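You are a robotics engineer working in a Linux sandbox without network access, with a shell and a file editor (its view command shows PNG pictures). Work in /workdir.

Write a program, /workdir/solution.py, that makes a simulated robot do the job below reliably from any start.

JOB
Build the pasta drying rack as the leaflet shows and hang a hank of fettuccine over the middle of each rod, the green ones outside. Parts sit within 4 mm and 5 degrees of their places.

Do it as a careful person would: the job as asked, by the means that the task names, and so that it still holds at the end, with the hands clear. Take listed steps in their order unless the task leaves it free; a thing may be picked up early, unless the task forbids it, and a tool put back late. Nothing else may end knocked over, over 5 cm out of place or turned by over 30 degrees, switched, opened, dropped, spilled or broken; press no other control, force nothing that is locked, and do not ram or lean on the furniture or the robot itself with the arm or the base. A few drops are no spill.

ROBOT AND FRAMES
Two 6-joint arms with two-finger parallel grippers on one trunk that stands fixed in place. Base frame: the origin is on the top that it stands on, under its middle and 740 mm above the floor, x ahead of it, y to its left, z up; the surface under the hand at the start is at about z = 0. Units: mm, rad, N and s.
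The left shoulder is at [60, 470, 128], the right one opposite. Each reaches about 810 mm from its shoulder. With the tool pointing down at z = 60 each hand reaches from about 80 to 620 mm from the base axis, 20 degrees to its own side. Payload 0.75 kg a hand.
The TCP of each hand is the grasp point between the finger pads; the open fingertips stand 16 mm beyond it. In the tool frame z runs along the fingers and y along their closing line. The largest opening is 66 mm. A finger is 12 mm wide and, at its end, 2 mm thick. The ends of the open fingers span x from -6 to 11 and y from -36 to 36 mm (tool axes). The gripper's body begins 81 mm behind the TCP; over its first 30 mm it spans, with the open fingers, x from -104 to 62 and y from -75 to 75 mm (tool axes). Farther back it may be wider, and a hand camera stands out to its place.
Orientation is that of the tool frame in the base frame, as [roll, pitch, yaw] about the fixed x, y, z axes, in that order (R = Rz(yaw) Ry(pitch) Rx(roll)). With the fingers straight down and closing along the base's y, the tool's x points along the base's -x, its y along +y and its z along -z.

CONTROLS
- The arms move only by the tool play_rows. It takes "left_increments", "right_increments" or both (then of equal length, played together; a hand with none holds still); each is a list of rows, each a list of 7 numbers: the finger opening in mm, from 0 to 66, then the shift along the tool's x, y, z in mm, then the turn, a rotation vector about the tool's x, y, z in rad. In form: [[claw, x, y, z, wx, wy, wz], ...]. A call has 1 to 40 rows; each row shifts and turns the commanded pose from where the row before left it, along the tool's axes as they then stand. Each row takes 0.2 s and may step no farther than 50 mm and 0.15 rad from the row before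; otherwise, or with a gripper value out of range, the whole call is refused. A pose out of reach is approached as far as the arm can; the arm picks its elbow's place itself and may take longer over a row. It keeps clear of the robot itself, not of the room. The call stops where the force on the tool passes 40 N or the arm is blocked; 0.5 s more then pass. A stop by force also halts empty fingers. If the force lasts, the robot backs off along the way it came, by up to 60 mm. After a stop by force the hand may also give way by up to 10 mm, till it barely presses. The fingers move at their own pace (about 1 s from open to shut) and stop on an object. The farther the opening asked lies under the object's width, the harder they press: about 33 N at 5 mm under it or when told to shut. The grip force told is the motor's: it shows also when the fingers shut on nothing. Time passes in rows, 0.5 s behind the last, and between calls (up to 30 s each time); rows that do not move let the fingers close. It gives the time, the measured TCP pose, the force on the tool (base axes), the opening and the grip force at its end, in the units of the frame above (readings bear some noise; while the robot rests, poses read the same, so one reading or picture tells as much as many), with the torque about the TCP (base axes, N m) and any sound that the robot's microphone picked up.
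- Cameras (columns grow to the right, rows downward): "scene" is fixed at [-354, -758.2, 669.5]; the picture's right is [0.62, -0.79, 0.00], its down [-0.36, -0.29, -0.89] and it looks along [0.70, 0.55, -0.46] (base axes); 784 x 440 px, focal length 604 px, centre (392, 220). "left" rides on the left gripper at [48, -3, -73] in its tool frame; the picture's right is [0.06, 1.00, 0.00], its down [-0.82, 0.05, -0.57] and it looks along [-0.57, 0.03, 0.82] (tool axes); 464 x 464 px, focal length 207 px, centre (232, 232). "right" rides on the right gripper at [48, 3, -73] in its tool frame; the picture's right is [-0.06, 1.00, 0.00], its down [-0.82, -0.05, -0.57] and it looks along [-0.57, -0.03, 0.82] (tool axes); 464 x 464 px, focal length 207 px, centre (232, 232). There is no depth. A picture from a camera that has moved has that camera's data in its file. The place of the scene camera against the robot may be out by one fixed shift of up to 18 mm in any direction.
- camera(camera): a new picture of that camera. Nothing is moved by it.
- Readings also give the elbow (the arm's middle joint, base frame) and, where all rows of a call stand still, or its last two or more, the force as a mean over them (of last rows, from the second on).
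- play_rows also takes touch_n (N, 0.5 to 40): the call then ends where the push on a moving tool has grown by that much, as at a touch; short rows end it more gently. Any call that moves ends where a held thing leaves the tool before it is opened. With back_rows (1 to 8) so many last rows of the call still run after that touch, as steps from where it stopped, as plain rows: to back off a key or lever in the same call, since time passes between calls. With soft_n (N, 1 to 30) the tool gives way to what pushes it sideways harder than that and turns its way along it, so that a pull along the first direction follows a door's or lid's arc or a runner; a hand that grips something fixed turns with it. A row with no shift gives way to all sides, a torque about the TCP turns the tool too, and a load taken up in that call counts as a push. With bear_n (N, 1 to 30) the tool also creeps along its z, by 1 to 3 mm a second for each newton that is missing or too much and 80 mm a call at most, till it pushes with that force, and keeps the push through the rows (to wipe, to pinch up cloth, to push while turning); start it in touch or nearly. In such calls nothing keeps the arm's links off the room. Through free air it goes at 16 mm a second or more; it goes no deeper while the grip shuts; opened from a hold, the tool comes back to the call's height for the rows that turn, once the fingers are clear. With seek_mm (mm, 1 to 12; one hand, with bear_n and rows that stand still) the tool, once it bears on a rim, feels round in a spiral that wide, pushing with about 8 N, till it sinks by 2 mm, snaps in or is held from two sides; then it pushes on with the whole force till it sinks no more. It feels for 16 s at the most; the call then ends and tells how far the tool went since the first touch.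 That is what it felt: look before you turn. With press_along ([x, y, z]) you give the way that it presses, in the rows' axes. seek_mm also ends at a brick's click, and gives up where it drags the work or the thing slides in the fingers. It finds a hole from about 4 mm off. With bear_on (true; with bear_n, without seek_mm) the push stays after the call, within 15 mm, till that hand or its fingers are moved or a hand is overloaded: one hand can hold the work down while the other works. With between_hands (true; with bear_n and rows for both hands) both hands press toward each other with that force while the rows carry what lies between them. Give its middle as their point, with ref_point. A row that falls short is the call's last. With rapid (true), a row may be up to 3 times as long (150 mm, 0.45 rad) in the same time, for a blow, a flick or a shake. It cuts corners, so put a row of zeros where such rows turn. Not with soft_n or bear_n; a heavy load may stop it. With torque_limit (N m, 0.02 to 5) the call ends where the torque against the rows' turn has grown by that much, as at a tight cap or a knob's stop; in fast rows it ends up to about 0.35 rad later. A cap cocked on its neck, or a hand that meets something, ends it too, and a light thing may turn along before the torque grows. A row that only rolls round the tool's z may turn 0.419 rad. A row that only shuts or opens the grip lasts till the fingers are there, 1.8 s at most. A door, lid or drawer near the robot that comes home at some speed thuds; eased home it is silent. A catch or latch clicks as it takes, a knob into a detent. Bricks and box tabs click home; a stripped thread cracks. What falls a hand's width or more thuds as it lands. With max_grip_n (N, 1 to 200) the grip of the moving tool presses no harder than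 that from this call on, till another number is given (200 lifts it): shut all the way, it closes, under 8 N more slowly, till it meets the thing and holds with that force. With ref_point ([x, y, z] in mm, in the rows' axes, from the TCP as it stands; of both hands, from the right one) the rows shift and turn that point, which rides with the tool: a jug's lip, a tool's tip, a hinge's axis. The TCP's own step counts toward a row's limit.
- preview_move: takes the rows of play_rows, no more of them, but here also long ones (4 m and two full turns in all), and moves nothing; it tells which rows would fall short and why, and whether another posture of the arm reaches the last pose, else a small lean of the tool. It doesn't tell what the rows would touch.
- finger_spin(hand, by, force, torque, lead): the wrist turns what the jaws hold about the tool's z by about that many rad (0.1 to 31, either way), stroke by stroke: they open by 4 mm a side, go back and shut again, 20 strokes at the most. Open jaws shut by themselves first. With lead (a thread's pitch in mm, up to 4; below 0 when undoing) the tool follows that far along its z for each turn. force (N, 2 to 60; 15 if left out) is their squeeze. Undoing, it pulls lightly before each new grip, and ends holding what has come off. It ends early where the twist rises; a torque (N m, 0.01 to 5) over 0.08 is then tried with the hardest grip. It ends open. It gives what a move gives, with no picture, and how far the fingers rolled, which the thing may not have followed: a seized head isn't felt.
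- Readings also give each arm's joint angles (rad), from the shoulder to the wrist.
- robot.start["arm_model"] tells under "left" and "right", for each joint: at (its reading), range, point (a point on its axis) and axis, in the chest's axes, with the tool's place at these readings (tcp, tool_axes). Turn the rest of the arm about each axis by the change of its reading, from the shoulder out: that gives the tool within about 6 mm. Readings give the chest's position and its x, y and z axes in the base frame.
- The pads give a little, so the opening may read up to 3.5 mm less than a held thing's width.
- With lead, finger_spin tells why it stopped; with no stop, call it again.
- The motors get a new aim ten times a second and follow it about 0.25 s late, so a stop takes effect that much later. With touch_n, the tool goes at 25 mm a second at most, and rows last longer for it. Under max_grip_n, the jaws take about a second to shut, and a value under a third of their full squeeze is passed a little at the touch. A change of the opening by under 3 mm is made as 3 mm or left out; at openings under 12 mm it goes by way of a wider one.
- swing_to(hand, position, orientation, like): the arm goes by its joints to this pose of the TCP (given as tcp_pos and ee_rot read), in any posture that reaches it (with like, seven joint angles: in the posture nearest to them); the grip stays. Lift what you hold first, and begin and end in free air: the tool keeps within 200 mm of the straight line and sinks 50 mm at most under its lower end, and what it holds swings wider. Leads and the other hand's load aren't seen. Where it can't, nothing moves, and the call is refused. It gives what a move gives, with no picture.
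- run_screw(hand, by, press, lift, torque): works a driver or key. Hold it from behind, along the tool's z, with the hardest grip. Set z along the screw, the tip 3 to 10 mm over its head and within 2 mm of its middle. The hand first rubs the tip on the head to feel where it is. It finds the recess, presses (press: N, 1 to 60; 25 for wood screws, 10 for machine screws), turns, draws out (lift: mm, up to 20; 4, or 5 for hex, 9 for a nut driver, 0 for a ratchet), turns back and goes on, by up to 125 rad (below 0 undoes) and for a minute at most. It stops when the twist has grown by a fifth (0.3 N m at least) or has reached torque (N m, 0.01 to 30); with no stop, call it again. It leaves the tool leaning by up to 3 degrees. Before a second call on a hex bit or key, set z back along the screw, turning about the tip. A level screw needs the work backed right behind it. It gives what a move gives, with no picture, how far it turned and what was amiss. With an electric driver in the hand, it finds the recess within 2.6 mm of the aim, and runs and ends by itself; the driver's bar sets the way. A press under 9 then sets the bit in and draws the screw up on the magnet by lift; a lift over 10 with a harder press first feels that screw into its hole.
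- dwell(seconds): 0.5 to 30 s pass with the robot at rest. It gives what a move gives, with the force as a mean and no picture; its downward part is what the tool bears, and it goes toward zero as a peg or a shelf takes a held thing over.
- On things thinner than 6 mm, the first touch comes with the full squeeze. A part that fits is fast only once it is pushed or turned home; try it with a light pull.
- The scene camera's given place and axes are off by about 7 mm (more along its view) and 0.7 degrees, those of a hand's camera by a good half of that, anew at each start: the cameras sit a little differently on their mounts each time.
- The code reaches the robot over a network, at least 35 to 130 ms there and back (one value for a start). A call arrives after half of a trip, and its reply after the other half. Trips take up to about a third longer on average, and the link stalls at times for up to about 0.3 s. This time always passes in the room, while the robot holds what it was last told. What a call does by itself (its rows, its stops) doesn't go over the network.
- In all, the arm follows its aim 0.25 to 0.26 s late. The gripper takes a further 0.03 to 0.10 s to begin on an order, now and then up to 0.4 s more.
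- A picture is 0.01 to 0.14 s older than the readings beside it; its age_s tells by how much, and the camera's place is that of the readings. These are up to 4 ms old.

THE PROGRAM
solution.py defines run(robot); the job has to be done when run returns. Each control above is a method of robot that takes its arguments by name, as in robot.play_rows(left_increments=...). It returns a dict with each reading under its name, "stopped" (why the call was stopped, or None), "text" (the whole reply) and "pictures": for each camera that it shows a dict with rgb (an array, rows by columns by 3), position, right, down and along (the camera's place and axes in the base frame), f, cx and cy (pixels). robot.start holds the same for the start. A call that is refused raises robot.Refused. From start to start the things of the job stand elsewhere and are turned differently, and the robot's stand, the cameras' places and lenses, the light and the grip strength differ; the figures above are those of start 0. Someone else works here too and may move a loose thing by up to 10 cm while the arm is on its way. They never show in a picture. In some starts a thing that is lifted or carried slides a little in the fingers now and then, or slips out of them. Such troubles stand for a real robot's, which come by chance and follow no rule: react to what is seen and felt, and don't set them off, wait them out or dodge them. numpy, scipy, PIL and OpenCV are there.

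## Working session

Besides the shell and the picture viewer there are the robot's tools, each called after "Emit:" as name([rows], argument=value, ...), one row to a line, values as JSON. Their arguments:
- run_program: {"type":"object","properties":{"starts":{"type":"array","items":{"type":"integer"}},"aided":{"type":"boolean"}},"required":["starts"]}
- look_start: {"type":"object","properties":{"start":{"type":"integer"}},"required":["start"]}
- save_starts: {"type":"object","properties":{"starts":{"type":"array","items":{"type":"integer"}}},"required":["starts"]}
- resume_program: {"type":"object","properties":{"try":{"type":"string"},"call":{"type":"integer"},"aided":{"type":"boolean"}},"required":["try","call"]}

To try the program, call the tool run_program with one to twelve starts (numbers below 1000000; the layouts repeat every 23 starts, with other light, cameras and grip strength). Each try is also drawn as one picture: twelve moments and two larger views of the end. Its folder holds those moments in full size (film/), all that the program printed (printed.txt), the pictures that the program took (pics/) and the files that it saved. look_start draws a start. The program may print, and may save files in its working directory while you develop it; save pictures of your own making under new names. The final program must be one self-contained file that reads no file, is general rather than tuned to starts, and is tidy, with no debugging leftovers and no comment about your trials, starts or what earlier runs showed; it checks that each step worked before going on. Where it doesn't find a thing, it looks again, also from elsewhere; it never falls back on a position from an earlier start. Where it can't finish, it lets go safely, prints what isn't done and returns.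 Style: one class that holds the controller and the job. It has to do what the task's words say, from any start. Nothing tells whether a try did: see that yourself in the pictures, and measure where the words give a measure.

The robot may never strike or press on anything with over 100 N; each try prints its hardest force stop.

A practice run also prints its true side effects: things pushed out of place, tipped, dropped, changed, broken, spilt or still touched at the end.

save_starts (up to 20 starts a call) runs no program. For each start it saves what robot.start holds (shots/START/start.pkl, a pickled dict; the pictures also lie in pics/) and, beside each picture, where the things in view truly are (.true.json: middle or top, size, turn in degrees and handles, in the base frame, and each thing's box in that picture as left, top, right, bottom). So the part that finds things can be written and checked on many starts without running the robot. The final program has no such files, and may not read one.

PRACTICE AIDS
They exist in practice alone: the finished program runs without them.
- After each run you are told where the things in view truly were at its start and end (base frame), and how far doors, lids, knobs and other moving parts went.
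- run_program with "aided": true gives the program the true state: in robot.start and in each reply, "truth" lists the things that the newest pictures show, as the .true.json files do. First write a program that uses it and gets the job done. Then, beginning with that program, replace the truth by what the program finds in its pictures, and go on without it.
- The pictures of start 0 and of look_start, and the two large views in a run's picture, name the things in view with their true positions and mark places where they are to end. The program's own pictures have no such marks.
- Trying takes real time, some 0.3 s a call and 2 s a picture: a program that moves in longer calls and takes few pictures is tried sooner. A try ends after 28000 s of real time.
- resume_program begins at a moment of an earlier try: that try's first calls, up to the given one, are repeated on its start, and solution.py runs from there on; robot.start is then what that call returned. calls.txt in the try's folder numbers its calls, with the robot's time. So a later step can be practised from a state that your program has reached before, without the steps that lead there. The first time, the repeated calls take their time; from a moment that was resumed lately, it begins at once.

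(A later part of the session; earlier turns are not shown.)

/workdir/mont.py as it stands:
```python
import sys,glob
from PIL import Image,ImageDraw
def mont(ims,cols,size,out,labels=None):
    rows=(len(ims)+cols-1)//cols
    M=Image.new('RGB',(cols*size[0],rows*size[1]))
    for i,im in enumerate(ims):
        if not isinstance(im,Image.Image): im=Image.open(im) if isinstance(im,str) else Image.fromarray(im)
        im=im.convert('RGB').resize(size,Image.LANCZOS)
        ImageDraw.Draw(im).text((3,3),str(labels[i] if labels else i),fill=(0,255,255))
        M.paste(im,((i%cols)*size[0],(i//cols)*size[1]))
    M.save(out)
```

```bash
cd /workdir && cat src/e_find.py src/f_plan.py
```

```text
    # ------------------------------------------------------------ finding things

    def overlook(self, hand, point, reach, views, beside=0 * Z):
        """Looks down on a point from about that far, from a side unlike those of the earlier
        views and at right angles to the direction `beside`, and adds the new view to them."""
        options = []
        for azimuth, lean, far in product(np.arange(0, 360, 15) * DEG, (5, 15, 25, 40), (1, 1.2, max(1.3, 280 / reach))):
            T = pose(rot_z(azimuth) @ rot_y((180 - lean) * DEG), point) @ shift(-reach * far * Z)
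            q = solve(hand.shoulder, T)
            if q is not None:
                side = unit((T @ hand.mount)[:3, 3] - point)
                alike = sum(np.exp(-(norm(side - unit(view.eye.pose[:3, 3] - point)) / 0.4) ** 2) for view in views)
                cost = strain(q) + abs(lean - 15) / 40 + 2 * far + 2 * alike - 2 * norm(np.cross(side, beside)[2])
                options.append((cost + 0.2 * self.random.random(), q))
        self.park(self.other(hand))
        hand.claw = 66.0
        gap = self.clearance_now(hand)
        clear = (q for _, q in sorted(options, key=lambda option: option[0]) if gap(q) > 22)
        if not any(self.travel(hand, q) for q in islice(clear, 4)):
            raise Trouble(f"the {hand.name} camera cannot get a view")
        views.append(self.look(hand, calibrate=True))

    def sight(self, hand, part, T, view):
        """Takes in that the hand's last view shows a part at what the estimate takes for pose T."""
        information = np.diag(np.repeat([5, 1.6 * DEG], 3) ** -2.0)
        fit = Record(information=information, evidence=information @ twist_between(self.where(part), T))
        self.update(self.sight_jacobian(hand, part), fit, np.zeros((6, 6)))
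        part.lost, part.finder = False, hand
        self.measure_all(view, hand, [part])

    def add_level_part(self, kind, T):
        """Adds a thing that stands on the table, somewhere about pose T."""
        turn, height = OUTLINES[kind].rests[0]
        T = level_pose([*T[:2, 3], height], T[:3, 0] * [1, 1, 0]) @ pose(turn)
        return self.add_part(kind, T, spread(T, 60, 0.4, 0.1, 15))

    def ground_at(self, T):
        """The base or tray that a part at pose T lies on, if any."""
        for part in self.parts:
            if part.kind in ("base", *KITS) and not part.lost:
                if (np.abs(apply(inverse(part.pose), T[:3, 3])[:2]) < OUTLINES[part.kind].half[:2]).all():
                    return part
        return None

    def vacancies(self, part):
        """The seats that a part may have fallen into; a hank may land on any rod."""
        return [seat for step in self.steps for seat in step
                if seat.kind.split()[-1] == part.kind.split()[-1] and (seat.part is None or seat.part is part)
                and all(support.part for support in seat.supports)]

    def seat_holding(self, part, T):
        """The seat that holds a part at pose T, if any."""
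        for seat in self.vacancies(part):
            goal = self.seat_pose(seat)
            aside = apply(inverse(goal), T[:3, 3]) / [60 if part.kind.endswith("hank") else 8, 8, 8]
            if norm(aside) < 1 and turn_between(part.kind, goal, nearest_twin(part.kind, T, goal)) < 10 * DEG:
                return seat
        return None

    def recognise(self, part, views, reach, least=SURE):
        """Searches the views for a part, and starts its estimate anew where it is found."""
        last = self.where(part)
        part.lost = True
        known = [(BOARD if other is self.base else other.shape.boxes, self.where(other))
                 for other in self.parts if not other.lost and other.ground is not part]
        found = search(part.kind, views, known, last, reach, self.random, list(map(self.seat_pose, self.vacancies(part))))
        if found.merit < least:
            return False
        T = nearest_twin(part.kind, found.pose, last)
        T = level_pose(T[:3, 3], T[:3, 0]) if part.kind == "rod" else T
        part.lost, part.doubts, seat = False, 0, self.seat_holding(part, T)
        if norm(T[:3, 3] - last[:3, 3]) < 4 and turn_between(part.kind, last, T) < 4 * DEG and seat is part.seat:
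            return True
        if part.kind not in FITS:
            T = level_pose([*T[:2, 3], last[2, 3]], T[:3, 0] * [1, 1, 0]) @ pose(OUTLINES[part.kind].rests[0][0])
            self.reset(part, T, spread(T, 5, 0.4, 0.1, 2))
        elif seat:
            T = nearest_twin(part.kind, T, self.seat_pose(seat))
            self.reset(part, T, spread(T, 3, 2, 2, 2), ground=self.base)
            self.lodge(part, seat, seat.kind == part.kind)
        else:
            self.reset(part, T, spread(T, 3, 3, 3, 3), ground=self.ground_at(T))
        return True

    def find(self, part):
        """Looks for a lost part round its last place from several sides, farther each time,
        and checks what it finds from nearer by."""
        last = self.where(part)
        place = last[:3, 3]
        hands = sorted((hand for hand in self.hands if not hand.load), key=lambda hand: norm(hand.shoulder - place))
        hand, views = hands[-(part.searches == 2)], []
        part.searches += 1
        height = 2 * max(height for _, height in OUTLINES[part.kind].rests) if part.kind in FITS else 200
        for either in self.hands:
            self.withdraw(either, height + 50)
        self.floor = height
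        for _ in range(3):
            self.overlook(hand, place * [1, 1, part.seat is not None], 290, views)
        if self.recognise(part, views, 60 + 70 * part.searches, SURE - 0.07 * (part.kind in FITS)) and part.kind in FITS:
            sure = False
            try:
                for _ in range(2):
                    self.overlook(hand, self.where(part)[:3, 3], 170, views)
                sure = self.recognise(part, views[-3:], 15, SURE + 0.06)
            finally:
                if not sure:
                    self.reset(part, last, self.leeway(part))
                    part.lost = True
        self.floor = 0.0
        if part.lost:
            raise Trouble(f"a {part.kind} is not to be seen")
        self.measure_all(views[-1], hand, [part])
        part.searches = 0

    def survey_tray(self, hand, missing):
        """Finds the tray on a hand's side, and which of its parts lie in their places; so many may be missing."""
        place, views = np.array([330, 0.6 * hand.shoulder[1], 0]), []
        kinds = [kind for kind in KITS if all(part.kind != kind for part in self.parts)]
        for least in np.linspace(0.95, 0.7, 6):
            self.overlook(hand, place, 300, views)
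            found = max((search_tray(kind, views[-1], place, self.random) for kind in kinds), key=lambda fit: fit.merit + fit.kit)
            if found.merit > SURE:
                aimed, place = place, found.pose[:3, 3] * [1, 1, 0]
                if found.kit > least and norm(place - aimed) < 50:
                    break
        else:
            raise Trouble(f"no tray is to be seen on the {hand.name}")
        tray, views = self.add_level_part(found.kind, found.pose), views[-1:]
        self.sight(hand, tray, found.pose, views[0])
        kit = [self.add_part(kind, tray.pose @ shift(at), spread(tray.pose, 1.5, 0.5, 0.7, 1), tray) for kind, at in KITS[tray.kind]]
        self.measure_all(views[0], hand, kit)
        for _ in range(3):
            self.overlook(hand, tray.pose[:3, 3], 290, views)
        if sum(not self.recognise(part, views[1:], 0) for part in kit) > missing or not self.recognise(tray, views[1:], 0):
            raise Trouble(f"the pictures of the {tray.kind} do not agree")
        return tray, views[1:]

    def survey_base(self, hand, place):
        """Finds the base with one hand's camera; the second hand thereby learns the first one's frame."""
        views = []
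        if self.base:
            self.base.lost = True
        for count in range(1, 8):
            self.overlook(hand, place, 290, views)
            if count >= 3:
                known = [(part.shape.boxes, self.where(part)) for part in self.parts if not part.lost]
                found = search("base", views[-3:], known, self.base.pose if self.base else shift(place), 200, self.random)
                if found.merit - found.benefit > SURE:
                    self.base = self.base or self.add_level_part("base", found.pose)
                    T = max((found.pose @ twin for twin in twins("base")), key=lambda U: U[:3, 0] @ self.base.pose[:3, 0])
                    return self.sight(hand, self.base, T, views[-1])
        raise Trouble("the base is not to be seen")

    def survey(self, missing):
        """Finds the trays with their parts, the leaflet and the base."""
        self.clear_estimate()
        for hand in self.hands:
            self.look(hand, calibrate=True)
        fences, places = list(WALLS), []
        for hand in self.hands:
            tray, views = self.survey_tray(hand, missing)
            places.append(tray.pose[:3, 3])
            fences.append(fence((150, 900), tray.pose[1, 3] + np.sign(hand.shoulder[1]) * np.array([280, 900]), 70))
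            if tray.kind == "pasta tray":
                leaflet = self.add_level_part("leaflet", pose(rot_z(-np.pi / 2), places[-1] + 250 * X))
                if self.recognise(leaflet, views, 200):
                    self.loosen(leaflet, spread(leaflet.pose, 20, 0, 0, 3))
                    self.sight(hand, leaflet, leaflet.pose, views[-1])
                else:
                    leaflet.searches = np.inf
                    fences += self.fences
        for hand in self.hands[::-1]:
            self.survey_base(hand, self.base.pose[:3, 3] if self.base else np.mean(places, axis=0))
        self.floor, self.fences = 0.0, fences
        self.lay_out_seats()

    # ------------------------------------------------------------ planning

    def lay_out_seats(self):
        """The leaflet's steps, each a list of seats: the places of its parts on the base."""
        def seat(kind, at, *supports):
            return Record(kind=kind, home=shift(at), supports=supports, part=None, redone=0)

        ground = Record(part=self.base)
        posts = [seat("post", (x, 0, 89), ground) for x in (-POST_X, POST_X)]
        bars = [seat("bar", (post.home[0, 3], 0, 170.5), post) for post in posts]
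        rods = [seat("rod", (0, y, 177), *bars) for y in NOTCH_Y]
        self.steps = [posts, bars, rods] + [[seat(kind, (0, rod.home[1, 3], 131), rod) for rod in pair]
                                            for kind, pair in (("yellow hank", rods[1:3]), ("green hank", rods[::3]))]

    def seat_pose(self, seat):
        """Where the part of a seat belongs, given where the parts under it are."""
        home = self.base.pose @ seat.home
        if seat.kind == "post" or any(support.part is None for support in seat.supports):
            return home
        under = [self.where(support.part) for support in seat.supports]
        if seat.kind == "bar":
            return pose(home[:3, :3], apply(under[0], 81.5 * Z))
        if seat.kind == "rod":
            a, b = (apply(T, np.array([0, seat.home[1, 3], 6.7])) for T in under)
            T = level_pose((a + b) / 2, b - a)
        else:
            T = level_pose(under[0][:3, 3], under[0][:3, 0]) @ shift(-HANK_ARCH * Z)
        return T @ shift(X * apply(inverse(T), home[:3, 3])[0] / 2)

    def choices(self, kind, makeshifts=False):
        return [(hand, grip) for hand in self.hands for grip in GRASPS[kind] if makeshifts or not grip.makeshift]

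    @staticmethod
    def stance(hand, grip, T, raised, solids, cost=0.0, **more):
        """A way to hold a part at pose T: the postures there, backed off and raised. None if out of reach."""
        tool, postures = T @ grip.tool, []
        for U in (tool, tool @ shift(-BACK_OFF * Z), raised @ grip.tool):
            postures.append(solve(hand.shoulder, U))
            if postures[-1] is None or np.abs(postures[-1] - postures[0]).max() > 0.9:
                return None
        return Record(hand=hand, grip=grip, pose=T, postures=postures, solids=solids, crowding=None,
                      cost=cost + grip.cost / 2 + 2 * max(map(strain, postures)), **more)

    def crowding(self, stance):
        """A cost for how near a stance comes to other things."""
        if stance.crowding is None:
            there, back, up = stance.postures
            opened, shut = (self.clearance_test(stance.hand, width, stance.solids, alone=True)
                            for width in (stance.grip.opening, stance.grip.width))
            gap = opened(there)
            if gap > stance.grip.least:
                gap = min(gap, opened(0.6 * there + 0.4 * back), opened(back) - 3, shut((there + up) / 2), shut(up) - 3)
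            stance.crowding = 4 * max(1 - gap / 12, 0) ** 2 if gap > stance.grip.least else np.inf
        return stance.crowding

    def picks(self, parts, makeshifts=False):
        found = []
        for part in parts:
            T, solids = self.where(part), self.solids(but=[part])
            for hand, grip in self.choices(part.kind, makeshifts):
                cost = part.failures + 3 * sum(hand is h and grip is g for h, g in part.bad_grips)
                found.append(self.stance(hand, grip, T, shift(part.lift * Z) @ T, solids, cost, part=part))
        return list(filter(None, found))

    def places(self, choices, seat, solids):
        goal, fit, found = self.seat_pose(seat), FITS[seat.kind], []
        for twin, swing in product(twins(seat.kind), fit.swings):
            raised, cost = over(seat.kind, goal, fit.rise, swing) @ twin, np.abs(swing) @ [1.5, 12]
            ends = {drop: over(seat.kind, goal, drop, swing) @ twin for drop in {grip.drop for _, grip in choices}}
            found += [self.stance(hand, grip, ends[grip.drop], raised, solids, cost, seat=seat, twin=twin, swing=swing)
                      for hand, grip in choices if not grip.makeshift]
        return list(filter(None, found))

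    def cheapest(self, picks, places):
        """The cheapest pair of a pick and a place that have the same hand and grip, or None."""
        by_choice, best = {}, None
        for place in places:
            by_choice.setdefault((place.hand.name, id(place.grip)), []).append(place)
        pairs = [Record(pick=pick, place=place, cost=pick.cost + place.cost + 0.3 * (1 - place.pose[2, :3] @ pick.pose[2, :3]))
                 for pick in picks for place in by_choice.get((pick.hand.name, id(pick.grip)), ())]
        for pair in sorted(pairs, key=lambda pair: pair.cost):
            if best and pair.cost >= best.cost:
                break
            for end in (pair.pick, pair.place):
                pair.cost += self.crowding(end) if np.isfinite(pair.cost) else 0
            if pair.cost < (best.cost if best else np.inf):
                best = pair
        return best

    def free_spots(self, kind, solids):
        """Random poses in which a part would rest clear of all else, on the table, the base or a tray."""
        balls = part_balls(MODELS[kind])
        rests = [(turn @ twin[:3, :3], height) for turn, height in OUTLINES[kind].rests for twin in twins(kind) if not tilt_of(twin)]
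        for _ in range(2500):
            turn, height = rests[self.random.integers(len(rests))]
            T = pose(rot_z(self.random.uniform(0, 2 * np.pi)) @ turn, [*self.random.uniform((130, -520), (500, 420)), height])
            ground = self.ground_at(T)
            T[2, 3] += (24 if ground is self.base else 4) if ground else 0
            there = moved(shift(7 * Z) @ T, balls)
            if gap_to_solids(there, solids) > 5 and gap_between(there, TRUNK_BALLS) > 30:
                if not ground or (np.abs(apply(inverse(ground.pose), there[:, :3])[:, :2]) < OUTLINES[ground.kind].half[:2]).all():
                    yield T

    def usable(self, stances):
        """The cheapest few stances of each sort that have room."""
        sorts = {}
        for s in sorted(stances, key=lambda s: s.cost):
            alike = sorts.setdefault((s.hand.name, s.grip.width, s.grip.depth), [])
            if len(alike) < 12 and np.isfinite(self.crowding(s)):
                alike.append(s)
        return sum(sorts.values(), [])

    def stances_at(self, T, rise, like, solids):
        """Stances at a stop, in the hands and grips of the stances `like`."""
        return [s for hand, grip in choices_of(like) if (s := self.stance(hand, grip, T, shift(rise * Z) @ T, solids, seat=None))]

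    def detour(self, picks, seat, solids):
        """The first leg of a way to a seat on which the part is set down and taken anew, or None."""
        picks, places = self.usable(picks), self.usable(self.places(self.choices(seat.kind), seat, solids))
        others = [other for step in self.steps for other in step
                  if other.kind == seat.kind and other.part is None and other is not seat]
        stops = [(self.seat_pose(other), other) for other in others] + [(T, None) for T in self.free_spots(seat.kind, solids)]
        found = []
        for T, other in stops if picks and places else ():
            there = self.places(choices_of(picks), other, solids) if other else self.stances_at(T, LIFT, picks, solids)
            first = self.cheapest(picks, there)
            second = first and self.cheapest(self.stances_at(T, FITS[seat.kind].rise if other else LIFT, places, solids), places)
            if second:
                first.cost += second.cost + 2 * (other is None and T[2, 3] > 50)
                found.append(first)
                if len(found) == 12:
                    break
        return min(found, key=lambda pair: pair.cost, default=None)

    def any_stop(self, picks, kind, solids):
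        """A way to take a part to some free spot, or None."""
        picks = self.usable(picks)
        plans = (self.cheapest(picks, self.stances_at(T, LIFT, picks, solids)) for T in self.free_spots(kind, solids))
        return min(islice(filter(None, plans), 12), key=lambda pair: pair.cost, default=None)

    def candidates(self, kind):
        """The loose parts of a kind, and the solids that stay. A part that lies on the base goes first,
        and then one that has strayed from its tray, before the growing rack gets in its way."""
        loose = [part for part in self.parts if part.kind == kind and not (part.seat or part.lost)]
        strays = [part for part in loose if part.ground is self.base or (not part.ground and self.usable(self.picks([part], True)))]
        loose = sorted(strays, key=lambda part: not part.ground)[:1] or loose
        if not loose:
            for part in self.parts:
                if part.kind == kind:
                    part.searches %= 4
            raise Trouble(f"there is no {kind} left to take")
        return loose, self.solids(but=loose if len(loose) == 1 else ())

    def choose_seat(self, seats):
        """Of a step's open seats, the one that would get hardest to fill after the others,
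        or else the one that keeps the rack best in balance."""
        if len(seats) == 1:
            return seats[0]
        kind = seats[0].kind
        parts, solids = self.candidates(kind)
        picks = [self.picks([part]) for part in parts]
        moment = sum(seat.home[1, 3] for step in self.steps for seat in step if seat.part)

        def costs(seat, more):
            places = self.places(self.choices(kind), seat, solids + more)
            return [plan.cost if (plan := self.cheapest(stances, places)) else 30 for stances in picks]

        def urgency(seat):
            others = [(MODELS[kind].boxes, self.seat_pose(other)) for other in seats if other is not seat]
            now = min(costs(seat, []))
            return np.mean(costs(seat, others)) - now + 30 * (now == 30) - abs(moment + seat.home[1, 3]) / 40

        return max(seats, key=urgency)

    def viewpoint(self, hand, targets, busy, beside):
        """A posture from which the hand's camera sees the target points, clear of the `busy`
        balls, and if it can at right angles to the direction `beside`."""
        middle, options, solids = np.mean(targets, axis=0), [], self.solids()
        for azimuth in np.arange(0, 360, 20) * DEG:
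            aligned = abs(unit(beside[:2]) @ [np.cos(azimuth), np.sin(azimuth)])
            for lean, roll, reach in product((30, 45, 60, 75), range(4), (90, 130, 190, 270)):
                R = rot_z(azimuth) @ rot_y((180 - lean) * DEG) @ rot_z(roll * np.pi / 2)
                T = pose(R, middle) @ shift((-0.1 * reach, 0, -reach))
                q = solve(hand.shoulder, T)
                if q is not None:
                    cost = strain(q) + reach / 90 + abs(lean - 55) / 60 + 1.2 * aligned ** 2
                    options.append((cost + 0.15 * norm(q - hand.reading), q, T))
        gap = self.clearance_test(hand, 66, solids, alone=True)
        for _, q, T in sorted(options, key=lambda option: option[0])[:400]:
            eye = (T @ hand.mount)[:3, 3]
            sight = np.vstack([beads(eye, target + 0.15 * (eye - target), 3) for target in targets])
            if (gap_between(self.swept_balls(hand, [q]), busy) > 30 and gap_between(sight, busy) > 3 and gap(q) > 25
                    and gap_to_solids(sight, solids) > 0):
                return q
        return None
```

```bash
cd /workdir && cat src/g_job.py
```

```text
    # ------------------------------------------------------------ picking up

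    @staticmethod
    def confirm(part, least):
        """Makes sure that the last picture showed a part where it was expected."""
        if part.quality is not None and part.quality < least - 0.08 * part.failures:
            part.lost = True
            part.failures += 1
            raise Trouble(f"the {part.kind} is not where it was")

    def pick(self, stance):
        hand, part, grip, lift = stance.hand, stance.part, stance.grip, stance.part.lift
        part.bad_grips.append((hand, grip))
        self.make_way(hand, stance.postures)
        hand.claw, hand.grip = grip.opening, grip
        self.go(hand, stance.postures[1])
        self.look(hand)
        self.confirm(part, 0.5)
        self.glide(hand, self.where(part) @ grip.tool @ shift(-22 * Z))
        self.look(hand)
        self.confirm(part, 0.5)
        self.settle(hand, self.where(part) @ grip.tool, 1.5)
        self.set_fingers(hand, 0.0, max_grip_n=FITS[part.kind].grip)
        if not self.grips(hand):
            part.lost = True
            raise Trouble(f"the fingers have missed the {part.kind}")
        T = self.where(part)
        self.reset(part, T, spread(T, 1.2, 0.8, 2, 2), hand)
        self.glide(hand, shift(lift * Z) @ self.tool(hand), 12)
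        part.bad_grips.pop()
        self.look(hand)

    def fetch(self, seat):
        """Picks up a part for a seat, in a grip that suits the seat or else a stop on the way."""
        parts, solids = self.candidates(seat.kind)
        picks = self.picks(parts)
        plan = self.cheapest(picks, self.places(self.choices(seat.kind), seat, solids)) or self.detour(picks, seat, solids)
        if plan is None:
            picks = self.picks(parts, makeshifts=True)
            plan = self.detour(picks, seat, solids) or self.any_stop(picks, seat.kind, solids)
        if plan is None:
            for part in parts:
                part.lost = True
            raise Trouble(f"no grip takes a {seat.kind} to its place")
        self.pick(plan.pick)

    # ------------------------------------------------------------ putting in place

    def aim(self, place, height):
        """The pose of a part on its way into its seat."""
        return over(place.seat.kind, self.seat_pose(place.seat), height, place.swing)

    def carry(self, hand, T, pace=14.0, free=True, points=None):
        """Glides with the load to pose T; gives how far its tips, or other points that matter more,
        are then from there, in the axes of T."""
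        points = FITS[hand.load.kind].tips if points is None else points
        hand.focus = points.mean(0)
        self.glide(hand, T @ inverse(hand.load.pose), pace, free)
        return apply(inverse(T) @ self.where(hand.load), points) - points

    def look_both(self, hand, watched):
        self.look(hand)
        if watched:
            self.look(self.other(hand))

    def bring(self, place):
        """Carries the part over its seat."""
        self.make_way(place.hand, place.postures)
        self.go(place.hand, place.postures[2])
        self.look(place.hand)
        for support in place.seat.supports:
            self.confirm(support.part, 0.6)

    def watch(self, place):
        """Turns the other hand's camera on a seat, for a hank across its rod; tells whether it has a view."""
        hand, other, fit, T = place.hand, self.other(place.hand), FITS[place.seat.kind], self.seat_pose(place.seat)
        if place.seat.kind.endswith("hank"):
            beside = T[:3, 0] * (1 if T[:3, 0] @ self.tool(hand)[:3, 2] > 0 else -1)
            targets = apply(T, np.array([60 * Z])) + 50 * beside
        else:
            mouth = apply(T, fit.tips) + fit.depth * Z
            targets, beside = np.vstack([mouth + 4 * Z, mouth + 30 * Z]), self.camera(hand)[:3, 3] - mouth[0]
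        q = self.viewpoint(other, targets, self.swept_balls(hand, place.postures, place.grip.opening), beside)
        other.claw = 66.0
        if q is None or not self.travel(other, q):
            return False
        self.look(other)
        return True

    def hover(self, place, T, watched):
        self.carry(place.hand, T)
        self.look_both(place.hand, watched)
        for support in place.seat.supports:
            self.confirm(support.part, 0.5)

    def enter_straight(self, place, watched, attempt):
        """Lines the part up just over its seat and lowers it; tells whether it has entered."""
        hand, fit = place.hand, FITS[place.seat.kind]
        aside = shift(self.random.normal(size=3) * [1, 1, 0] * fit.play * (attempt > 2))
        self.hover(place, self.aim(place, fit.depth + 12), watched)
        for height in (6, 4, 3, 2.5, 2):
            miss = self.carry(hand, aside @ self.aim(place, fit.depth + height))
            if norm(miss[:, :2], axis=1).max() < fit.play and height < 5:
                break
        return self.carry(hand, aside @ self.aim(place, fit.depth - 7), 6, free=False)[:, 2].max() < 3.3

    def enter_tilted(self, place, watched, attempt):
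        """A post fits too tightly to be aimed in. So it is tilted, set down with its low corner inside
        the hole, slid into the hole's corner and stood upright. Tells whether it has entered."""
        hand, fit = place.hand, FITS["post"]

        def tilted(way, angle, aside, height):
            foot = self.aim(place, fit.depth + height) @ shift(fit.tips[0] + aside * way)
            return foot @ motion(np.r_[0 * Z, np.cross(Z, way) * angle * DEG]) @ shift(-fit.tips[0])

        def effort(way):
            q = solve(hand.shoulder, tilted(way, 7, 0, 10) @ inverse(hand.load.pose))
            return np.inf if q is None else strain(q) + 0.3 * attempt * self.random.random()

        way = min((rot_z(turn * DEG)[:, 0] for turn in (45, 135, 225, 315)), key=effort)
        self.hover(place, tilted(way, 7, -3.5, 12), watched)
        for height in (7, 6, 5):
            if norm(self.carry(hand, tilted(way, 7, -3.5, height))[0, :2]) < 1.2:
                break
        for step in ((7, -3.5, -3), (7, 5, -4), (3, 4, -7)):
            self.carry(hand, tilted(way, *step), 6, free=False)
        return self.carry(hand, tilted(way, 0, 1.5, -9), 6, free=False)[0, 2] < 4.5

    def off_middle(self, place):
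        """How far along its rod, or along the rack, a held part is from its aim."""
        pivot = apply(self.where(place.hand.load), FITS[place.seat.kind].pivot)
        return abs(apply(inverse(self.seat_pose(place.seat)), pivot)[0])

    def centre(self, place, heights, tolerance):
        """Corrects a loose-fitting part's place along the rack, once at each height at the most."""
        for height in heights:
            self.carry(place.hand, self.aim(place, height), points=FITS[place.seat.kind].pivot[None])
            if self.off_middle(place) < tolerance:
                break

    def ease_home(self, place, start, watched, short=3.0):
        """Lowers a part that has entered its seat, centring a loose-fitting one by sight;
        tells whether it has come within `short` of its end."""
        hand, fit = place.hand, FITS[place.seat.kind]
        end, loose = place.grip.drop + fit.end, fit.play > 1
        for height in np.linspace(start, end + 4, int(start / 30) + 2)[1:]:
            self.carry(hand, self.aim(place, height), free=False)
        if loose:
            self.look_both(hand, watched)
            self.centre(place, end + np.array([3.5, 3, 2.5, 2]), 0.6)
        self.carry(hand, self.aim(place, end), 8, free=False)
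        self.jostle()
        self.look_both(hand, watched)
        above = apply(self.where(hand.load), fit.tips) - apply(self.aim(place, max(end, 0)), fit.tips)
        if above[:, 2].max() >= short:
            return False
        if loose and self.off_middle(place) > 1.2:
            self.centre(place, [end + 0.5] * 4, 0.8)
        return True

    def lower(self, place):
        """Lowers the part into its seat; where it lands beside the opening, it is lifted and lined up again.
        The other camera helps, with a rod only at the second try; tells whether it has.
        A rod that sticks in its notches a second time is left to sink by itself."""
        fit, watched, rod = FITS[place.seat.kind], False, place.seat.kind == "rod"
        enter = self.enter_tilted if place.seat.kind == "post" else self.enter_straight
        for attempt in range(6):
            if attempt == rod:
                watched = self.watch(place)
            if enter(place, watched, attempt) and self.ease_home(place, fit.depth - 7, watched, 7 if rod and attempt else 3):
                return watched
            self.jostle()
        raise Trouble(f"the {place.seat.kind} does not go into its place")

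    def release(self, hand, T, ground):
        """Opens the hand, takes the part to rest at pose T, and backs off."""
        part = hand.load
        self.set_fingers(hand, hand.grip.opening)
        self.reset(part, T, spread(T, 2, 2, 1.5, 2), ground=ground)
        self.glide(hand, self.tool(hand) @ shift(-BACK_OFF * Z))

    def leave_seated(self, hand, seat, watched):
        part = hand.load
        self.release(hand, self.seat_pose(seat), self.base)
        self.lodge(part, seat, seat is self.target)
        self.jostle()
        self.look_both(hand, watched)
        self.confirm(part, 0.5)

    def insert(self, place):
        part = place.hand.load
        part.pose = part.pose @ inverse(place.twin)
        self.transform(part.slot, adjoint(place.twin), 0)
        self.bring(place)
        self.leave_seated(place.hand, place.seat, self.lower(place))

    def adjust(self, seat):
        """Grips a hank, or the rod under one, that is off the middle and slides it there, if a hand can reach it."""
        seat.part.lift = 4
        stance = min(self.picks([seat.part]), key=lambda stance: stance.cost + self.crowding(stance), default=None)
        if stance and np.isfinite(stance.crowding):
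            self.target = seat
            self.pick(stance)
            stance.seat, stance.swing = seat, np.zeros(2)
            watched = self.watch(stance)
            self.ease_home(stance, 6, watched)
            self.leave_seated(stance.hand, seat, watched)

    def set_down(self, place):
        hand = place.hand
        self.make_way(hand, place.postures)
        self.go(hand, place.postures[2])
        self.look(hand)
        for height in (12, 4, -2):
            self.carry(hand, shift(height * Z) @ place.pose, 10, free=height > 0)
        self.release(hand, place.pose, self.ground_at(place.pose))
        self.look(hand)

    def as_held(self, hand):
        """The stance in which a hand really holds its load."""
        grip = Record(**{**vars(hand.grip), "tool": inverse(hand.load.pose), "least": -1.5})
        return Record(hand=hand, grip=grip, pose=self.where(hand.load), cost=0, crowding=0)

    def deliver(self, hand, seat):
        """Takes a hand's load to its seat, or to a stop if the grip does not suit the seat."""
        held, solids = self.as_held(hand), self.solids(but=[hand.load])
        plan = self.cheapest([held], self.places([(hand, held.grip)], seat, solids)) or self.detour([held], seat, solids)
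        if plan is None:
            self.put_aside(hand)
        elif plan.place.seat:
            self.insert(plan.place)
        else:
            self.set_down(plan.place)

    def put_aside(self, hand):
        """Sets a hand's load down on any free spot."""
        plan = self.any_stop([self.as_held(hand)], hand.load.kind, self.solids(but=[hand.load]))
        if plan is None:
            raise Trouble(f"there is no place to set the {hand.load.kind} down")
        self.set_down(plan.place)

    # ------------------------------------------------------------ checking and going on

    def error_of(self, seat):
        """How far a part is from its place, as seen from the base and from the parts under it; a degree counts as 0.65 mm."""
        goal, home, T = self.seat_pose(seat), self.base.pose @ seat.home, self.where(seat.part)
        error = apply(inverse(goal), T[:3, 3])
        if FITS[seat.kind].play > 1:
            error[0] = abs(error[0]) + abs(apply(inverse(goal), home[:3, 3])[0])
        return max(norm(error), 0.65 * turn_between(seat.kind, goal, T) / DEG)

    def bears_part(self, seat):
        return any(other.part and support is seat for step in self.steps for other in step for support in other.supports)

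    def sits_well(self, seat):
        return self.error_of(seat) < (3.1 if self.bears_part(seat) else 2.6)

    def inspect(self, hand, seats):
        """Looks at seated parts from two sides, and has the first that sits badly put right."""
        views = []
        for _ in range(2):
            self.overlook(hand, np.mean([self.seat_pose(seat)[:3, 3] for seat in seats], axis=0), 170, views, self.base.pose[:3, 0])
        for seat in seats:
            if self.sits_well(seat) or seat.redone == 3:
                seat.part.checked = True
                continue
            seat.redone += 1
            across = apply(inverse(self.seat_pose(seat)), self.where(seat.part)[:3, 3])[1:]
            slid = seat.kind == "rod" and norm(across) < 2 and seat.redone < 3
            if seat.kind.endswith("hank") or self.bears_part(seat) or slid:
                self.adjust(seat)
            else:
                seat.part.seat = seat.part = None
            return

    def due_for_inspection(self):
        """The parts of the finished steps that are not yet checked, and with them all that may have slid since."""
        finished = sum(takewhile(lambda step: all(seat.part for seat in step), self.steps), [])
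        if all(seat.part.checked for seat in finished):
            return []
        return [seat for seat in finished if not seat.part.checked or FITS[seat.kind].play > 1]

    def open_seats(self):
        """The seats that are left in the first step that isn't done."""
        return next(filter(None, ([seat for seat in step if seat.part is None] for step in self.steps)), [])

    def advance(self):
        """Does the next thing that the job needs; tells whether it is complete."""
        loaded = next((hand for hand in self.hands if hand.load), None)
        for part in self.parts:
            part.lost = part.lost or (part.doubts > 2 and not part.holder and part.kind != "leaflet")
        lost = [part for part in self.parts if part.lost and part.searches < 4 and (not loaded or part is self.base or part.seat)]
        seats, due = self.open_seats(), self.due_for_inspection()
        if lost:
            self.find(max(lost, key=lambda part: part.shape.girth))
        elif loaded and (loaded.load.doubts >= 5 or not any(seat is self.target for seat in seats)):
            self.put_aside(loaded)
        elif loaded:
            self.deliver(loaded, self.target)
            if self.target.part and not self.sits_well(self.target):
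                self.inspect(loaded, [self.target])
        elif due:
            self.inspect(min(self.hands, key=lambda hand: norm(hand.shoulder - self.base.pose[:3, 3])), due)
        elif seats:
            if not any(seat is self.target for seat in seats):
                self.target = self.choose_seat(seats)
            self.fetch(self.target)
        return not (lost or loaded or due or seats)

    def recover(self):
        """After trouble: finds out what the hands still hold, and takes them out of the work."""
        self.floor = 0.0
        for hand in self.hands:
            part = hand.load
            if part:
                self.read(self.robot.dwell(seconds=1.0))
                if not self.grips(hand):
                    self.reset(part, self.where(part), self.leeway(part))
                    part.lost = True
            if not hand.load and not hand.claw:
                self.set_fingers(hand, hand.grip.opening)
            self.withdraw(hand, self.tool(hand)[2, 3] + 40)
        self.jostle()

    def attempt(self, action, *arguments):
        """Runs a step and gives its result, or prints why it failed and gives None."""
        try:
            return action(*arguments) or False
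        except (Trouble, self.robot.Refused) as trouble:
            print(f"Trouble: {trouble}")
            return None

    def work(self):
        """Works through the steps for as long as there is headway."""
        most, idle = 0, 0
        while idle < 30:
            complete = self.attempt(self.advance)
            if complete:
                return
            if complete is None:
                self.attempt(self.recover)
            filled = sum(seat.part is not None for step in self.steps for seat in step)
            most, idle = max(most, filled), 0 if filled > most else idle + 1

    def run(self):
        if any(self.attempt(self.survey, missing) is not None for missing in (2, 2, 3, 3)):
            self.work()
        for hand in self.hands:
            if hand.load:
                self.attempt(self.put_aside, hand)
        for hand in self.hands:
            self.attempt(self.park, hand)
        left = [f"a {seat.kind} is {'not quite in its place' if seat.part else 'not placed'}"
                for step in self.steps for seat in step if not (seat.part and self.error_of(seat) < 4)]
        if not self.steps:
            print("Not done: the parts were not found, and nothing has been built.")
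        else:
            print("Not done: " + "; ".join(left) + "." if left else "The rack is built and the pasta hangs on it.")
```

```bash
cd /workdir && ls runs | tail -5; ls runs/034* ; cat summ.py; cat raw.py; cat mo.py; cat jd.py
```

```text
034_start158
034_start159
034_start160
034_start161
034_start162
runs/034_start157:
calls.txt
dev.pkl
film
film.png
log.txt
log2.txt
ov
pics
printed.txt
solution.py

runs/034_start158:
calls.txt
dev.pkl
film
film.png
log.txt
log2.txt
ov
pics
printed.txt
solution.py

runs/034_start159:
calls.txt
dev.pkl
film
film.png
log.txt
log2.txt
ov
pics
printed.txt
solution.py

runs/034_start160:
calls.txt
dev.pkl
film
film.png
log.txt
log2.txt
ov
pics
printed.txt
solution.py

runs/034_start161:
calls.txt
dev.pkl
film
film.png
log.txt
log2.txt
ov
pics
printed.txt
solution.py

runs/034_start162:
calls.txt
dev.pkl
film
film.png
log.txt
log2.txt
ov
pics
printed.txt
solution.py
import sys,re,glob
for f in sorted(glob.glob(f'runs/{sys.argv[1]}_*/log.txt'),key=lambda f:int(re.findall(r'start(\d+)',f)[0])):
    out=[];cur=None
    for l in open(f):
        w=l.split()
        if len(w)<2: continue
        if w[1]=='PICK': kind=w[2][:2];n=0
        elif w[1] in('INSERT','STAGE-IN-SEAT'): cur=f"{kind}:{w[2]}{w[3]}{w[4]}";n0=int(w[0]);n=0;hs=[]
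        elif w[1]=='look' and cur: hs.append(w[2])
        elif w[1]=='END' and cur:
            e=[float(x) for x in re.findall(r'-?[\d.]+',l.split('[')[1].split(']')[0])]
            out.append(f"{cur}/{int(w[0])-n0}c/{sum(x*x for x in e[:3])**.5:.0f}"+(f"({e[0]:.0f})" if abs(e[0])>2.5 else ''));cur=None
        elif w[1]=='TROUBLE': out.append('T!');cur=None
        elif w[1]=='SETDOWN': out.append('down')
        elif w[1]=='FIND': out.append('find')
    s=' '.join(out);s=re.sub(r'(T! find ){3,}','T!find... ',s)
    print(re.findall(r'start(\d+)',f)[0],s)
import sys,glob
from mont import mont
run=sys.argv[1];a,b=map(int,sys.argv[2:4]);step=int(sys.argv[4]) if len(sys.argv)>4 else 1
L=[l.split() for l in open(f'runs/{run}/calls.txt')]
cams=[int(l[0]) for l in L if l[-1]=='camera']
fs=[f for f in sorted(glob.glob(f'runs/{run}/pics/*.png'),key=lambda f:int(f.split('/')[-1].split('_')[0])) if '/000_' not in f]
print(len(cams),len(fs));cams=cams[-len(fs):]
sel=[(f,n) for f,n in zip(fs,cams) if a<=n<=b][::step]
mont([f for f,n in sel],8,(240,240),'v/a.jpg',[f'{n}{f[-8]}' for f,n in sel])
import cv2,numpy as np,sys
run=sys.argv[1];ns=list(map(int,sys.argv[2:]));c=3 if len(ns)>4 else 2;s=1800//3 if c==3 else 800
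ims=[cv2.putText(cv2.resize(cv2.imread(f'runs/{run}/ov/{n:03d}.jpg'),(s,s),interpolation=cv2.INTER_AREA),str(n),(5,s-10),0,.8,(0,0,255),2) for n in ns]
while len(ims)%c: ims.append(0*ims[0])
im=np.vstack([np.hstack(ims[i:i+c]) for i in range(0,len(ims),c)]);f=min(1,1500/im.shape[1]);cv2.imwrite("v/a.jpg",cv2.resize(im,None,fx=f,fy=f,interpolation=cv2.INTER_AREA))
"lines: start bx by yaw | posts | bars | rods | yellow | green  (x y pairs)"
import sys,numpy as np
H=[[(95,0)],[(95,0)],[(0,30),(0,80)],[(0,30)],[(0,80)]]
for l in sys.stdin:
    if not l.strip(): continue
    g=[np.array(p.split(),float) for p in l.split('|')];s,bx,by,a=g[0];a=np.radians(a);R=np.array([[np.cos(a),np.sin(a)],[-np.sin(a),np.cos(a)]])
    P=[(p.reshape(-1,2)-[bx,by])@R.T for p in g[1:]]
    E=[[min(np.linalg.norm(np.abs(q)-h) for h in hs) for q in p] for p,hs in zip(P,H)]
    onrod=[np.linalg.norm(P[2]-q,axis=1).min() for q in np.vstack(P[3:])]
    print(int(s),*[n+' '+' '.join('%.1f'%e for e in es)+' |' for n,es in zip(('post','bar','rod','yellow','green','hank-rod'),E+[onrod])],'max %.1f'%max(sum(E,onrod)))
```

```bash
cd /workdir && cat dev.py
```

```text
"development harness: logging, truth, overlays"
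import sys,pickle,time,copy,os
sys.path.insert(0,'/workdir')
from rack import *
import rack
np.set_printoptions(precision=2,suppress=True,linewidth=200)
KIND={'drying rack base':'base','rack post':'post','notched arm':'bar','drying rod':'rod','egg fettuccine hank':'yellow hank','spinach fettuccine hank':'green hank','pasta tray':'pasta tray','rod tray':'rod tray'}
class Tap:
    def __init__(s,robot): s.r=robot;s.start=robot.start;s.n=0;s.log=[];s.last=robot.start;s.Refused=robot.Refused;s.t=0
    def __getattr__(s,name):
        f=getattr(s.r,name)
        def call(**k):
            r=f(**k);s.n+=1;s.last=r;s.t=r.get('time',s.t)
            s.log.append((s.n,name,k,{a:b for a,b in r.items() if a not in('pictures',)}))
            if r.get('stopped') or 'sound' in r['text'] or 'thud' in r['text']: print('  !!',s.n,name,r.get('stopped'),[l for l in r['text'].split('\n') if 'sound' in l or 'thud' in l])
            return r
        return call
def overlay(b,view,hand,rgb,z=2):
    im=cv2.resize((255*(rgb/255.)**.8).astype(np.uint8),None,fx=z,fy=z,interpolation=cv2.INTER_CUBIC)
    for part,fit in view.fits:
        if fit is None: continue
        M=inverse(view.eye.pose)@b.where(part);U=(project(view,apply(M,fit.points))+.5)*z-.5
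        for u,a in zip(U,fit.agree): cv2.circle(im,(int(round(u[0]*16)),int(round(u[1]*16))),14,(0,255,255) if a>.5 else (255,0,0),-1,cv2.LINE_AA,4)
        cv2.putText(im,'%.2f'%fit.quality,tuple(U.mean(0).astype(int).tolist()),0,.5,(255,255,255),1)
    return im
def snapshot(b):
    memo={id(m):k for k,m in MODELS.items()};memo[id(b.robot)]=0
    return copy.deepcopy({k:v for k,v in vars(b).items() if k not in('robot','snaps','verbose','logf','survey','todo')},memo)
def restore(b,s):
    for p in s["parts"]: vars(p).setdefault("checked",False)
    for h in s["hands"]:
        if h.grip: vars(h.grip).setdefault("makeshift",False)
    vars(b).update(copy.deepcopy(s))
    for p in b.parts: p.shape=MODELS[p.kind]
def describe(s):
    U=s.pose@s.grip.tool
    return f"{s.hand.name[0]} w{s.grip.width}{'M'*s.grip.makeshift} l{np.degrees(np.arccos(-U[2,2])):.0f}{'f' if U[2,0]>.01 else ''} c{s.cost:.1f}+{s.crowding:.1f} at {s.pose[:3,3].round()}"
def ypr(T): return '(%.0f,%.0f,%.0f y%.0f t%.0f)'%(*T[:3,3],np.degrees(np.arctan2(T[1,0],T[0,0])),np.degrees(tilt_of(T)))
class Dev(RackBuilder):
    def __init__(s,robot): s.logf=open('log.txt','w',1);super().__init__(Tap(robot))
    def say(s,*a): print(s.robot.n,*a,file=s.logf)
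    def look(s,hand,*a,**k):
        snap=snapshot(s);v=super().look(hand,*a,**k);n=s.robot.n
        os.makedirs('ov',exist_ok=True);cv2.imwrite(f'ov/{n:03d}.jpg',overlay(s,v,hand,s.robot.last['pictures'][hand.name]['rgb'])[...,::-1],[1,88])
        pickle.dump((hand.name,snap,snapshot(s)),open(f'ov/{n:03d}.pkl','wb'))
        s.say(f'  look {hand.name[0]}',' '.join(f"{p.kind[:2]}{'*' if p.holder else ''}{int(f.quality*100)}/{f.count}" for p,f in v.fits if f and f.count>=12))
        s.note_truth();return v
    def note_truth(s):
        seen=s.robot.__dict__.setdefault('seen',[])
        for t in s.robot.last.get('truth',[]):
            c=np.array(t['centre'],float)
            if not any(n==t['name'] and norm(c-d)<2.5 for n,d in seen):
                if not any(h.load and KIND.get(t['name'])==h.load.kind and norm(s.where(h.load)[:3,3]-c)<9 for h in s.hands) and s.steps:
                    s.say('     truth',t['name'],t['centre'],t.get('yaw'),t.get('tilt'))
                seen.append((t['name'],c))
    def judge(s):
        T={}
        for c in('scene','left','right'):
            for t in s.robot.camera(camera=c).get('truth',[]): T[t['name'],tuple(t['centre'])]=t
        base=[t for t in T.values() if t['name']=='drying rack base']
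        if not base: return
        B=pose(rot_z(base[0]['yaw']*DEG),base[0]['centre']);out=[]
        homes={'post':[(95,0,89)],'bar':[(95,0,170)],'rod':[(0,30,177),(0,80,177)],'yellow hank':[(0,30,131)],'green hank':[(0,80,131)]}
        for t in sorted(T.values(),key=lambda t:t['name']):
            k=KIND.get(t['name'])
            if k in homes:
                p=np.abs(apply(inverse(B),np.array(t['centre'],float)));a=(t['yaw']-base[0]['yaw']+45)%90-45
                out.append('%s%.0f/%d/%d'%(k[:2],min(norm(p-h) for h in homes[k]),abs(a),t['tilt']*(k!='rod')))
        print('JUDGE',*out);s.say('JUDGE',*out)
    def carry(s,hand,T,*a,**k):
        m=super().carry(hand,T,*a,**k);D=inverse(s.seat_pose(s.target))@s.where(hand.load);tips=FITS[hand.load.kind].tips
        s.say('  at',*(apply(D,tips)-tips).round(1),'miss',m.mean(0).round(1),'F',np.round(s.robot.last[hand.name+'_ft_force']));return m
    def adjust(s,seat): s.say('ADJUST',(twist_between(s.seat_pose(seat),s.where(seat.part))*[1,1,1,57,57,57]).round(1));print(s.robot.n,'adjust',seat.kind);super().adjust(seat)
    def pick(s,st):
        s.say('PICK',st.part.kind,describe(st),'t',s.robot.t,'cpu %.0f'%time.process_time());super().pick(st)
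        s.say('held',st.hand.width,(twist_between(inverse(st.grip.tool),st.part.pose)*[1,1,1,57,57,57]).round(1))
    def insert(s,st): s.say('INSERT' if st.seat is s.target else 'STAGE-IN-SEAT',describe(st),'swing',(st.swing/DEG).round());super().insert(st)
    def leave_seated(s,h,seat,w):
        part=h.load;super().leave_seated(h,seat,w)
        s.say('END',(twist_between(s.seat_pose(seat),s.where(part))*[1,1,1,57,57,57]).round(1),ypr(s.where(part)))
    def set_down(s,st): s.say('SETDOWN',describe(st),ypr(st.pose));print(s.robot.n,'setdown',st.hand.load.kind);super().set_down(st)
    def find(s,p): s.say('FIND',p.kind,ypr(s.where(p)));print(s.robot.n,'find',p.kind);super().find(p);s.say('found',ypr(s.where(p)))
    def inspect(s,h,seats):
        r=super().inspect(h,seats)
        s.say('INSPECT',*[(twist_between(s.seat_pose(t),s.where(t.part))*[1,1,1,57,57,57]).round(1) if t.part else 'redo' for t in seats])
        if any(t.part is None for t in seats): print(s.robot.n,'redo')
        return r
    def recognise(s,p,views,reach,*a):
        r=super().recognise(p,views,reach,*a);f=LAST[0];s.say('  recognise',p.kind,reach,r,'%.2f/%.2f'%(f.merit,f.quality),ypr(f.pose));return r
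    def survey(s,*a):
        super().survey(*a)
        s.say('SURVEY',*[p.kind[:2]+ypr(s.where(p))+'L'*p.lost for p in s.parts])
    def attempt(s,action,*a):
        def f(*a):
            try: return action(*a)
            except Trouble as e: s.say('TROUBLE',e);print(s.robot.n,end=' ');raise
        return super().attempt(f,*a)
    def save(s): pickle.dump((s.robot.log,{}),open('dev.pkl','wb'));s.say('DONE t',s.robot.t,'cpu %.0f'%time.process_time())
    @classmethod
    def resume(c,robot,run,call):
        s=c.__new__(c);s.robot=Tap(robot);s.robot.n=call;s.logf=open('log.txt','w',1)
        restore(s,pickle.load(open(f'/workdir/runs/{run}/ov/{call:03d}.pkl','rb'))[2]);s.survey=lambda *a:None
        return s
LAST=[None]
def _keep(f):
    def g(*a,**k): LAST[0]=f(*a,**k);return LAST[0]
    return g
rack.search=_keep(rack.search)
_st=rack.search_tray
def _st2(*a):
    f=_st(*a);print('  tray',f.kind,'%.2f %.2f'%(f.merit,f.kit),ypr(f.pose),file=open('log2.txt','a'));return f
rack.search_tray=_st2
def guarded(b,job):
    import traceback
    try: job(b)
    except Exception: traceback.print_exc(file=sys.stdout)
    b.save()
def full(b): b.run();b.judge()
def down(az,lean,p): return pose(rot_z(az*DEG)@rot_y((180-lean)*DEG),p)
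def extra(r): return ' | '.join(l for l in r['text'].split('\n') if not l.startswith(('time','left_','right_','chest','left j','right j')))
def pics(run):
    "call number -> picture dict"
    import glob,json
    from PIL import Image
    log,snaps=pickle.load(open(f'/workdir/runs/{run}/dev.pkl','rb'))
    fs=[f for f in sorted(glob.glob(f'/workdir/runs/{run}/pics/*.png'),key=lambda f:int(f.split('/')[-1].split('_')[0])) if '/000_' not in f]
    ns=[n for n,name,k,r in log if name=='camera'][-len(fs):]
    class P(dict):
        def __missing__(s,n):
            f=fs[ns.index(n)];return dict(json.load(open(f[:-3]+'json')),rgb=np.array(Image.open(f).convert('RGB')))
    return P(),log,snaps
class Faulty(Dev):
    "lets go of chosen parts on purpose, to practise the recovery"
    plans=[]
    def __init__(s,robot):
        super().__init__(robot);n=os.path.getsize('/workdir/counter');open('/workdir/counter','a').write('x')
        s.todo=list(s.plans[n%len(s.plans)]);print('plan',s.todo)
    def fault(s,when,hand):
        f=(when,hand.load.kind)
        if f in s.todo:
            s.todo.remove(f);s.say('FAULT',f);print(s.robot.n,'FAULT',f);hand.claw=hand.grip.width+5
            s.robot.play_rows(**{hand.name+'_increments':[[float(hand.claw),0,0,0,0,0,0]]});s.set_fingers(hand,0.0)
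    def tumble(s,hand):
        kind=hand.load.kind;f=next((f for f in s.todo if f[0] in('tumble','rack') and f[1]==kind),None)
        if not f: return
        rng=np.random.default_rng();gap=s.clearance_now(hand);T=s.where(hand.load)
        for _ in range(3000):
            a=rng.choice([-1,1])*rng.uniform(65,180 if kind=='bar' else 100)*DEG*(kind!='rod')
            at=(T[:3,3]+rng.normal(size=3)*50 if f[0]=='tumble' else s.base.pose[:3,3]+rng.normal(size=3)*90)*[1,1,0]+Z*rng.uniform(40,110 if f[0]=='tumble' else 260)
            U=pose(rot_z(rng.normal())@T[:3,:3]@(rot_y(a) if kind=='bar' else rot_x(a)),at)
            q=solve(hand.shoulder,U@inverse(hand.load.pose))
            if q is not None and at[0]>200 and gap(q)>12 and s.travel(hand,q): break
        s.say('TUMBLE',round(a/DEG),ypr(U));s.fault(f[0],hand)
    def pick(s,st): super().pick(st);s.tumble(st.hand);s.fault('lift',st.hand)
    def bring(s,place): super().bring(place);s.fault('over',place.hand)
    def hover(s,place,*a): super().hover(place,*a);s.fault('hover',place.hand)
    def ease_home(s,place,*a): s.fault('in',place.hand);return super().ease_home(place,*a)
    def inspect(s,h,seats):
        if len(seats)>4:
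            for i,seat in enumerate(s.steps[2]):
                if ('adjust',i) in s.todo: s.todo.remove(('adjust',i));s.adjust(seat);return True
        return super().inspect(h,seats)
class Dropper(Dev):
    "lets parts fall here and there, and saves views with the truth"
    def truth_of(s,part):
        T=[np.array(t['centre'],float) for c in('scene',) for t in s.robot.camera(camera=c).get('truth',[]) if KIND.get(t['name'])==part.kind]+s.seen_truth(part)
        others=[s.where(p)[:3,3] for p in s.parts if p.kind==part.kind and p is not part]
        return max(T,key=lambda c:min(norm(c-o) for o in others),default=None)
    def seen_truth(s,part): return [np.array(t['centre'],float) for n,name,k,r in s.robot.log[-8:] for t in r.get('truth',[]) if KIND.get(t['name'])==part.kind]
    def drop(s,kind,rng):
        s.target=seat=next(t for step in s.steps for t in step if t.kind==kind)
        parts=[p for p in s.parts if p.kind==kind and not p.lost and not hasattr(p,'fell')]
        plan=s.cheapest(s.picks(parts),s.places(s.choices(kind),seat,s.solids(but=parts)))
        if not plan: return
        s.pick(plan.pick);hand=plan.pick.hand;part=hand.load;part.fell=True
        if rng.random()<.6:
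            gap=s.clearance_now(hand)
            for _ in range(30):
                d=(s.base.pose[:3,3]-s.where(part)[:3,3])*[1,1,0]*rng.uniform(.1,1.1)+np.r_[rng.normal(size=2)*30,rng.uniform(0,60)]
                q=solve(hand.shoulder,shift(d)@s.tool(hand))
                if q is not None and gap(q)>15: s.go(hand,q);break
        s.say('DROP',kind,ypr(s.where(part)));s.set_fingers(hand,hand.grip.opening);s.recover();s.robot.dwell(seconds=1.)
        for _ in range(2):
            if part.lost: s.attempt(s.find,part)
            c=s.truth_of(part);s.say('TRUTH',kind,c);ok=c is not None and not part.lost and norm(s.where(part)[:3,3]-c)<25
            print(s.robot.n,kind,'OK' if ok else 'MISS',ypr(s.where(part)),c)
        if not ok and c is not None: s.reset(part,shift(c),np.eye(6));part.searches=0;s.attempt(s.find,part)
    def run(s):
        rng=np.random.default_rng()
        s.survey(2)
        for kind in rng.permutation(['post','post','rod','rod','bar','yellow hank','green hank']):
            if s.attempt(s.drop,str(kind),rng) is None:
                s.attempt(s.recover)
                for h in s.hands:
                    if h.load: s.attempt(s.put_aside,h)
```

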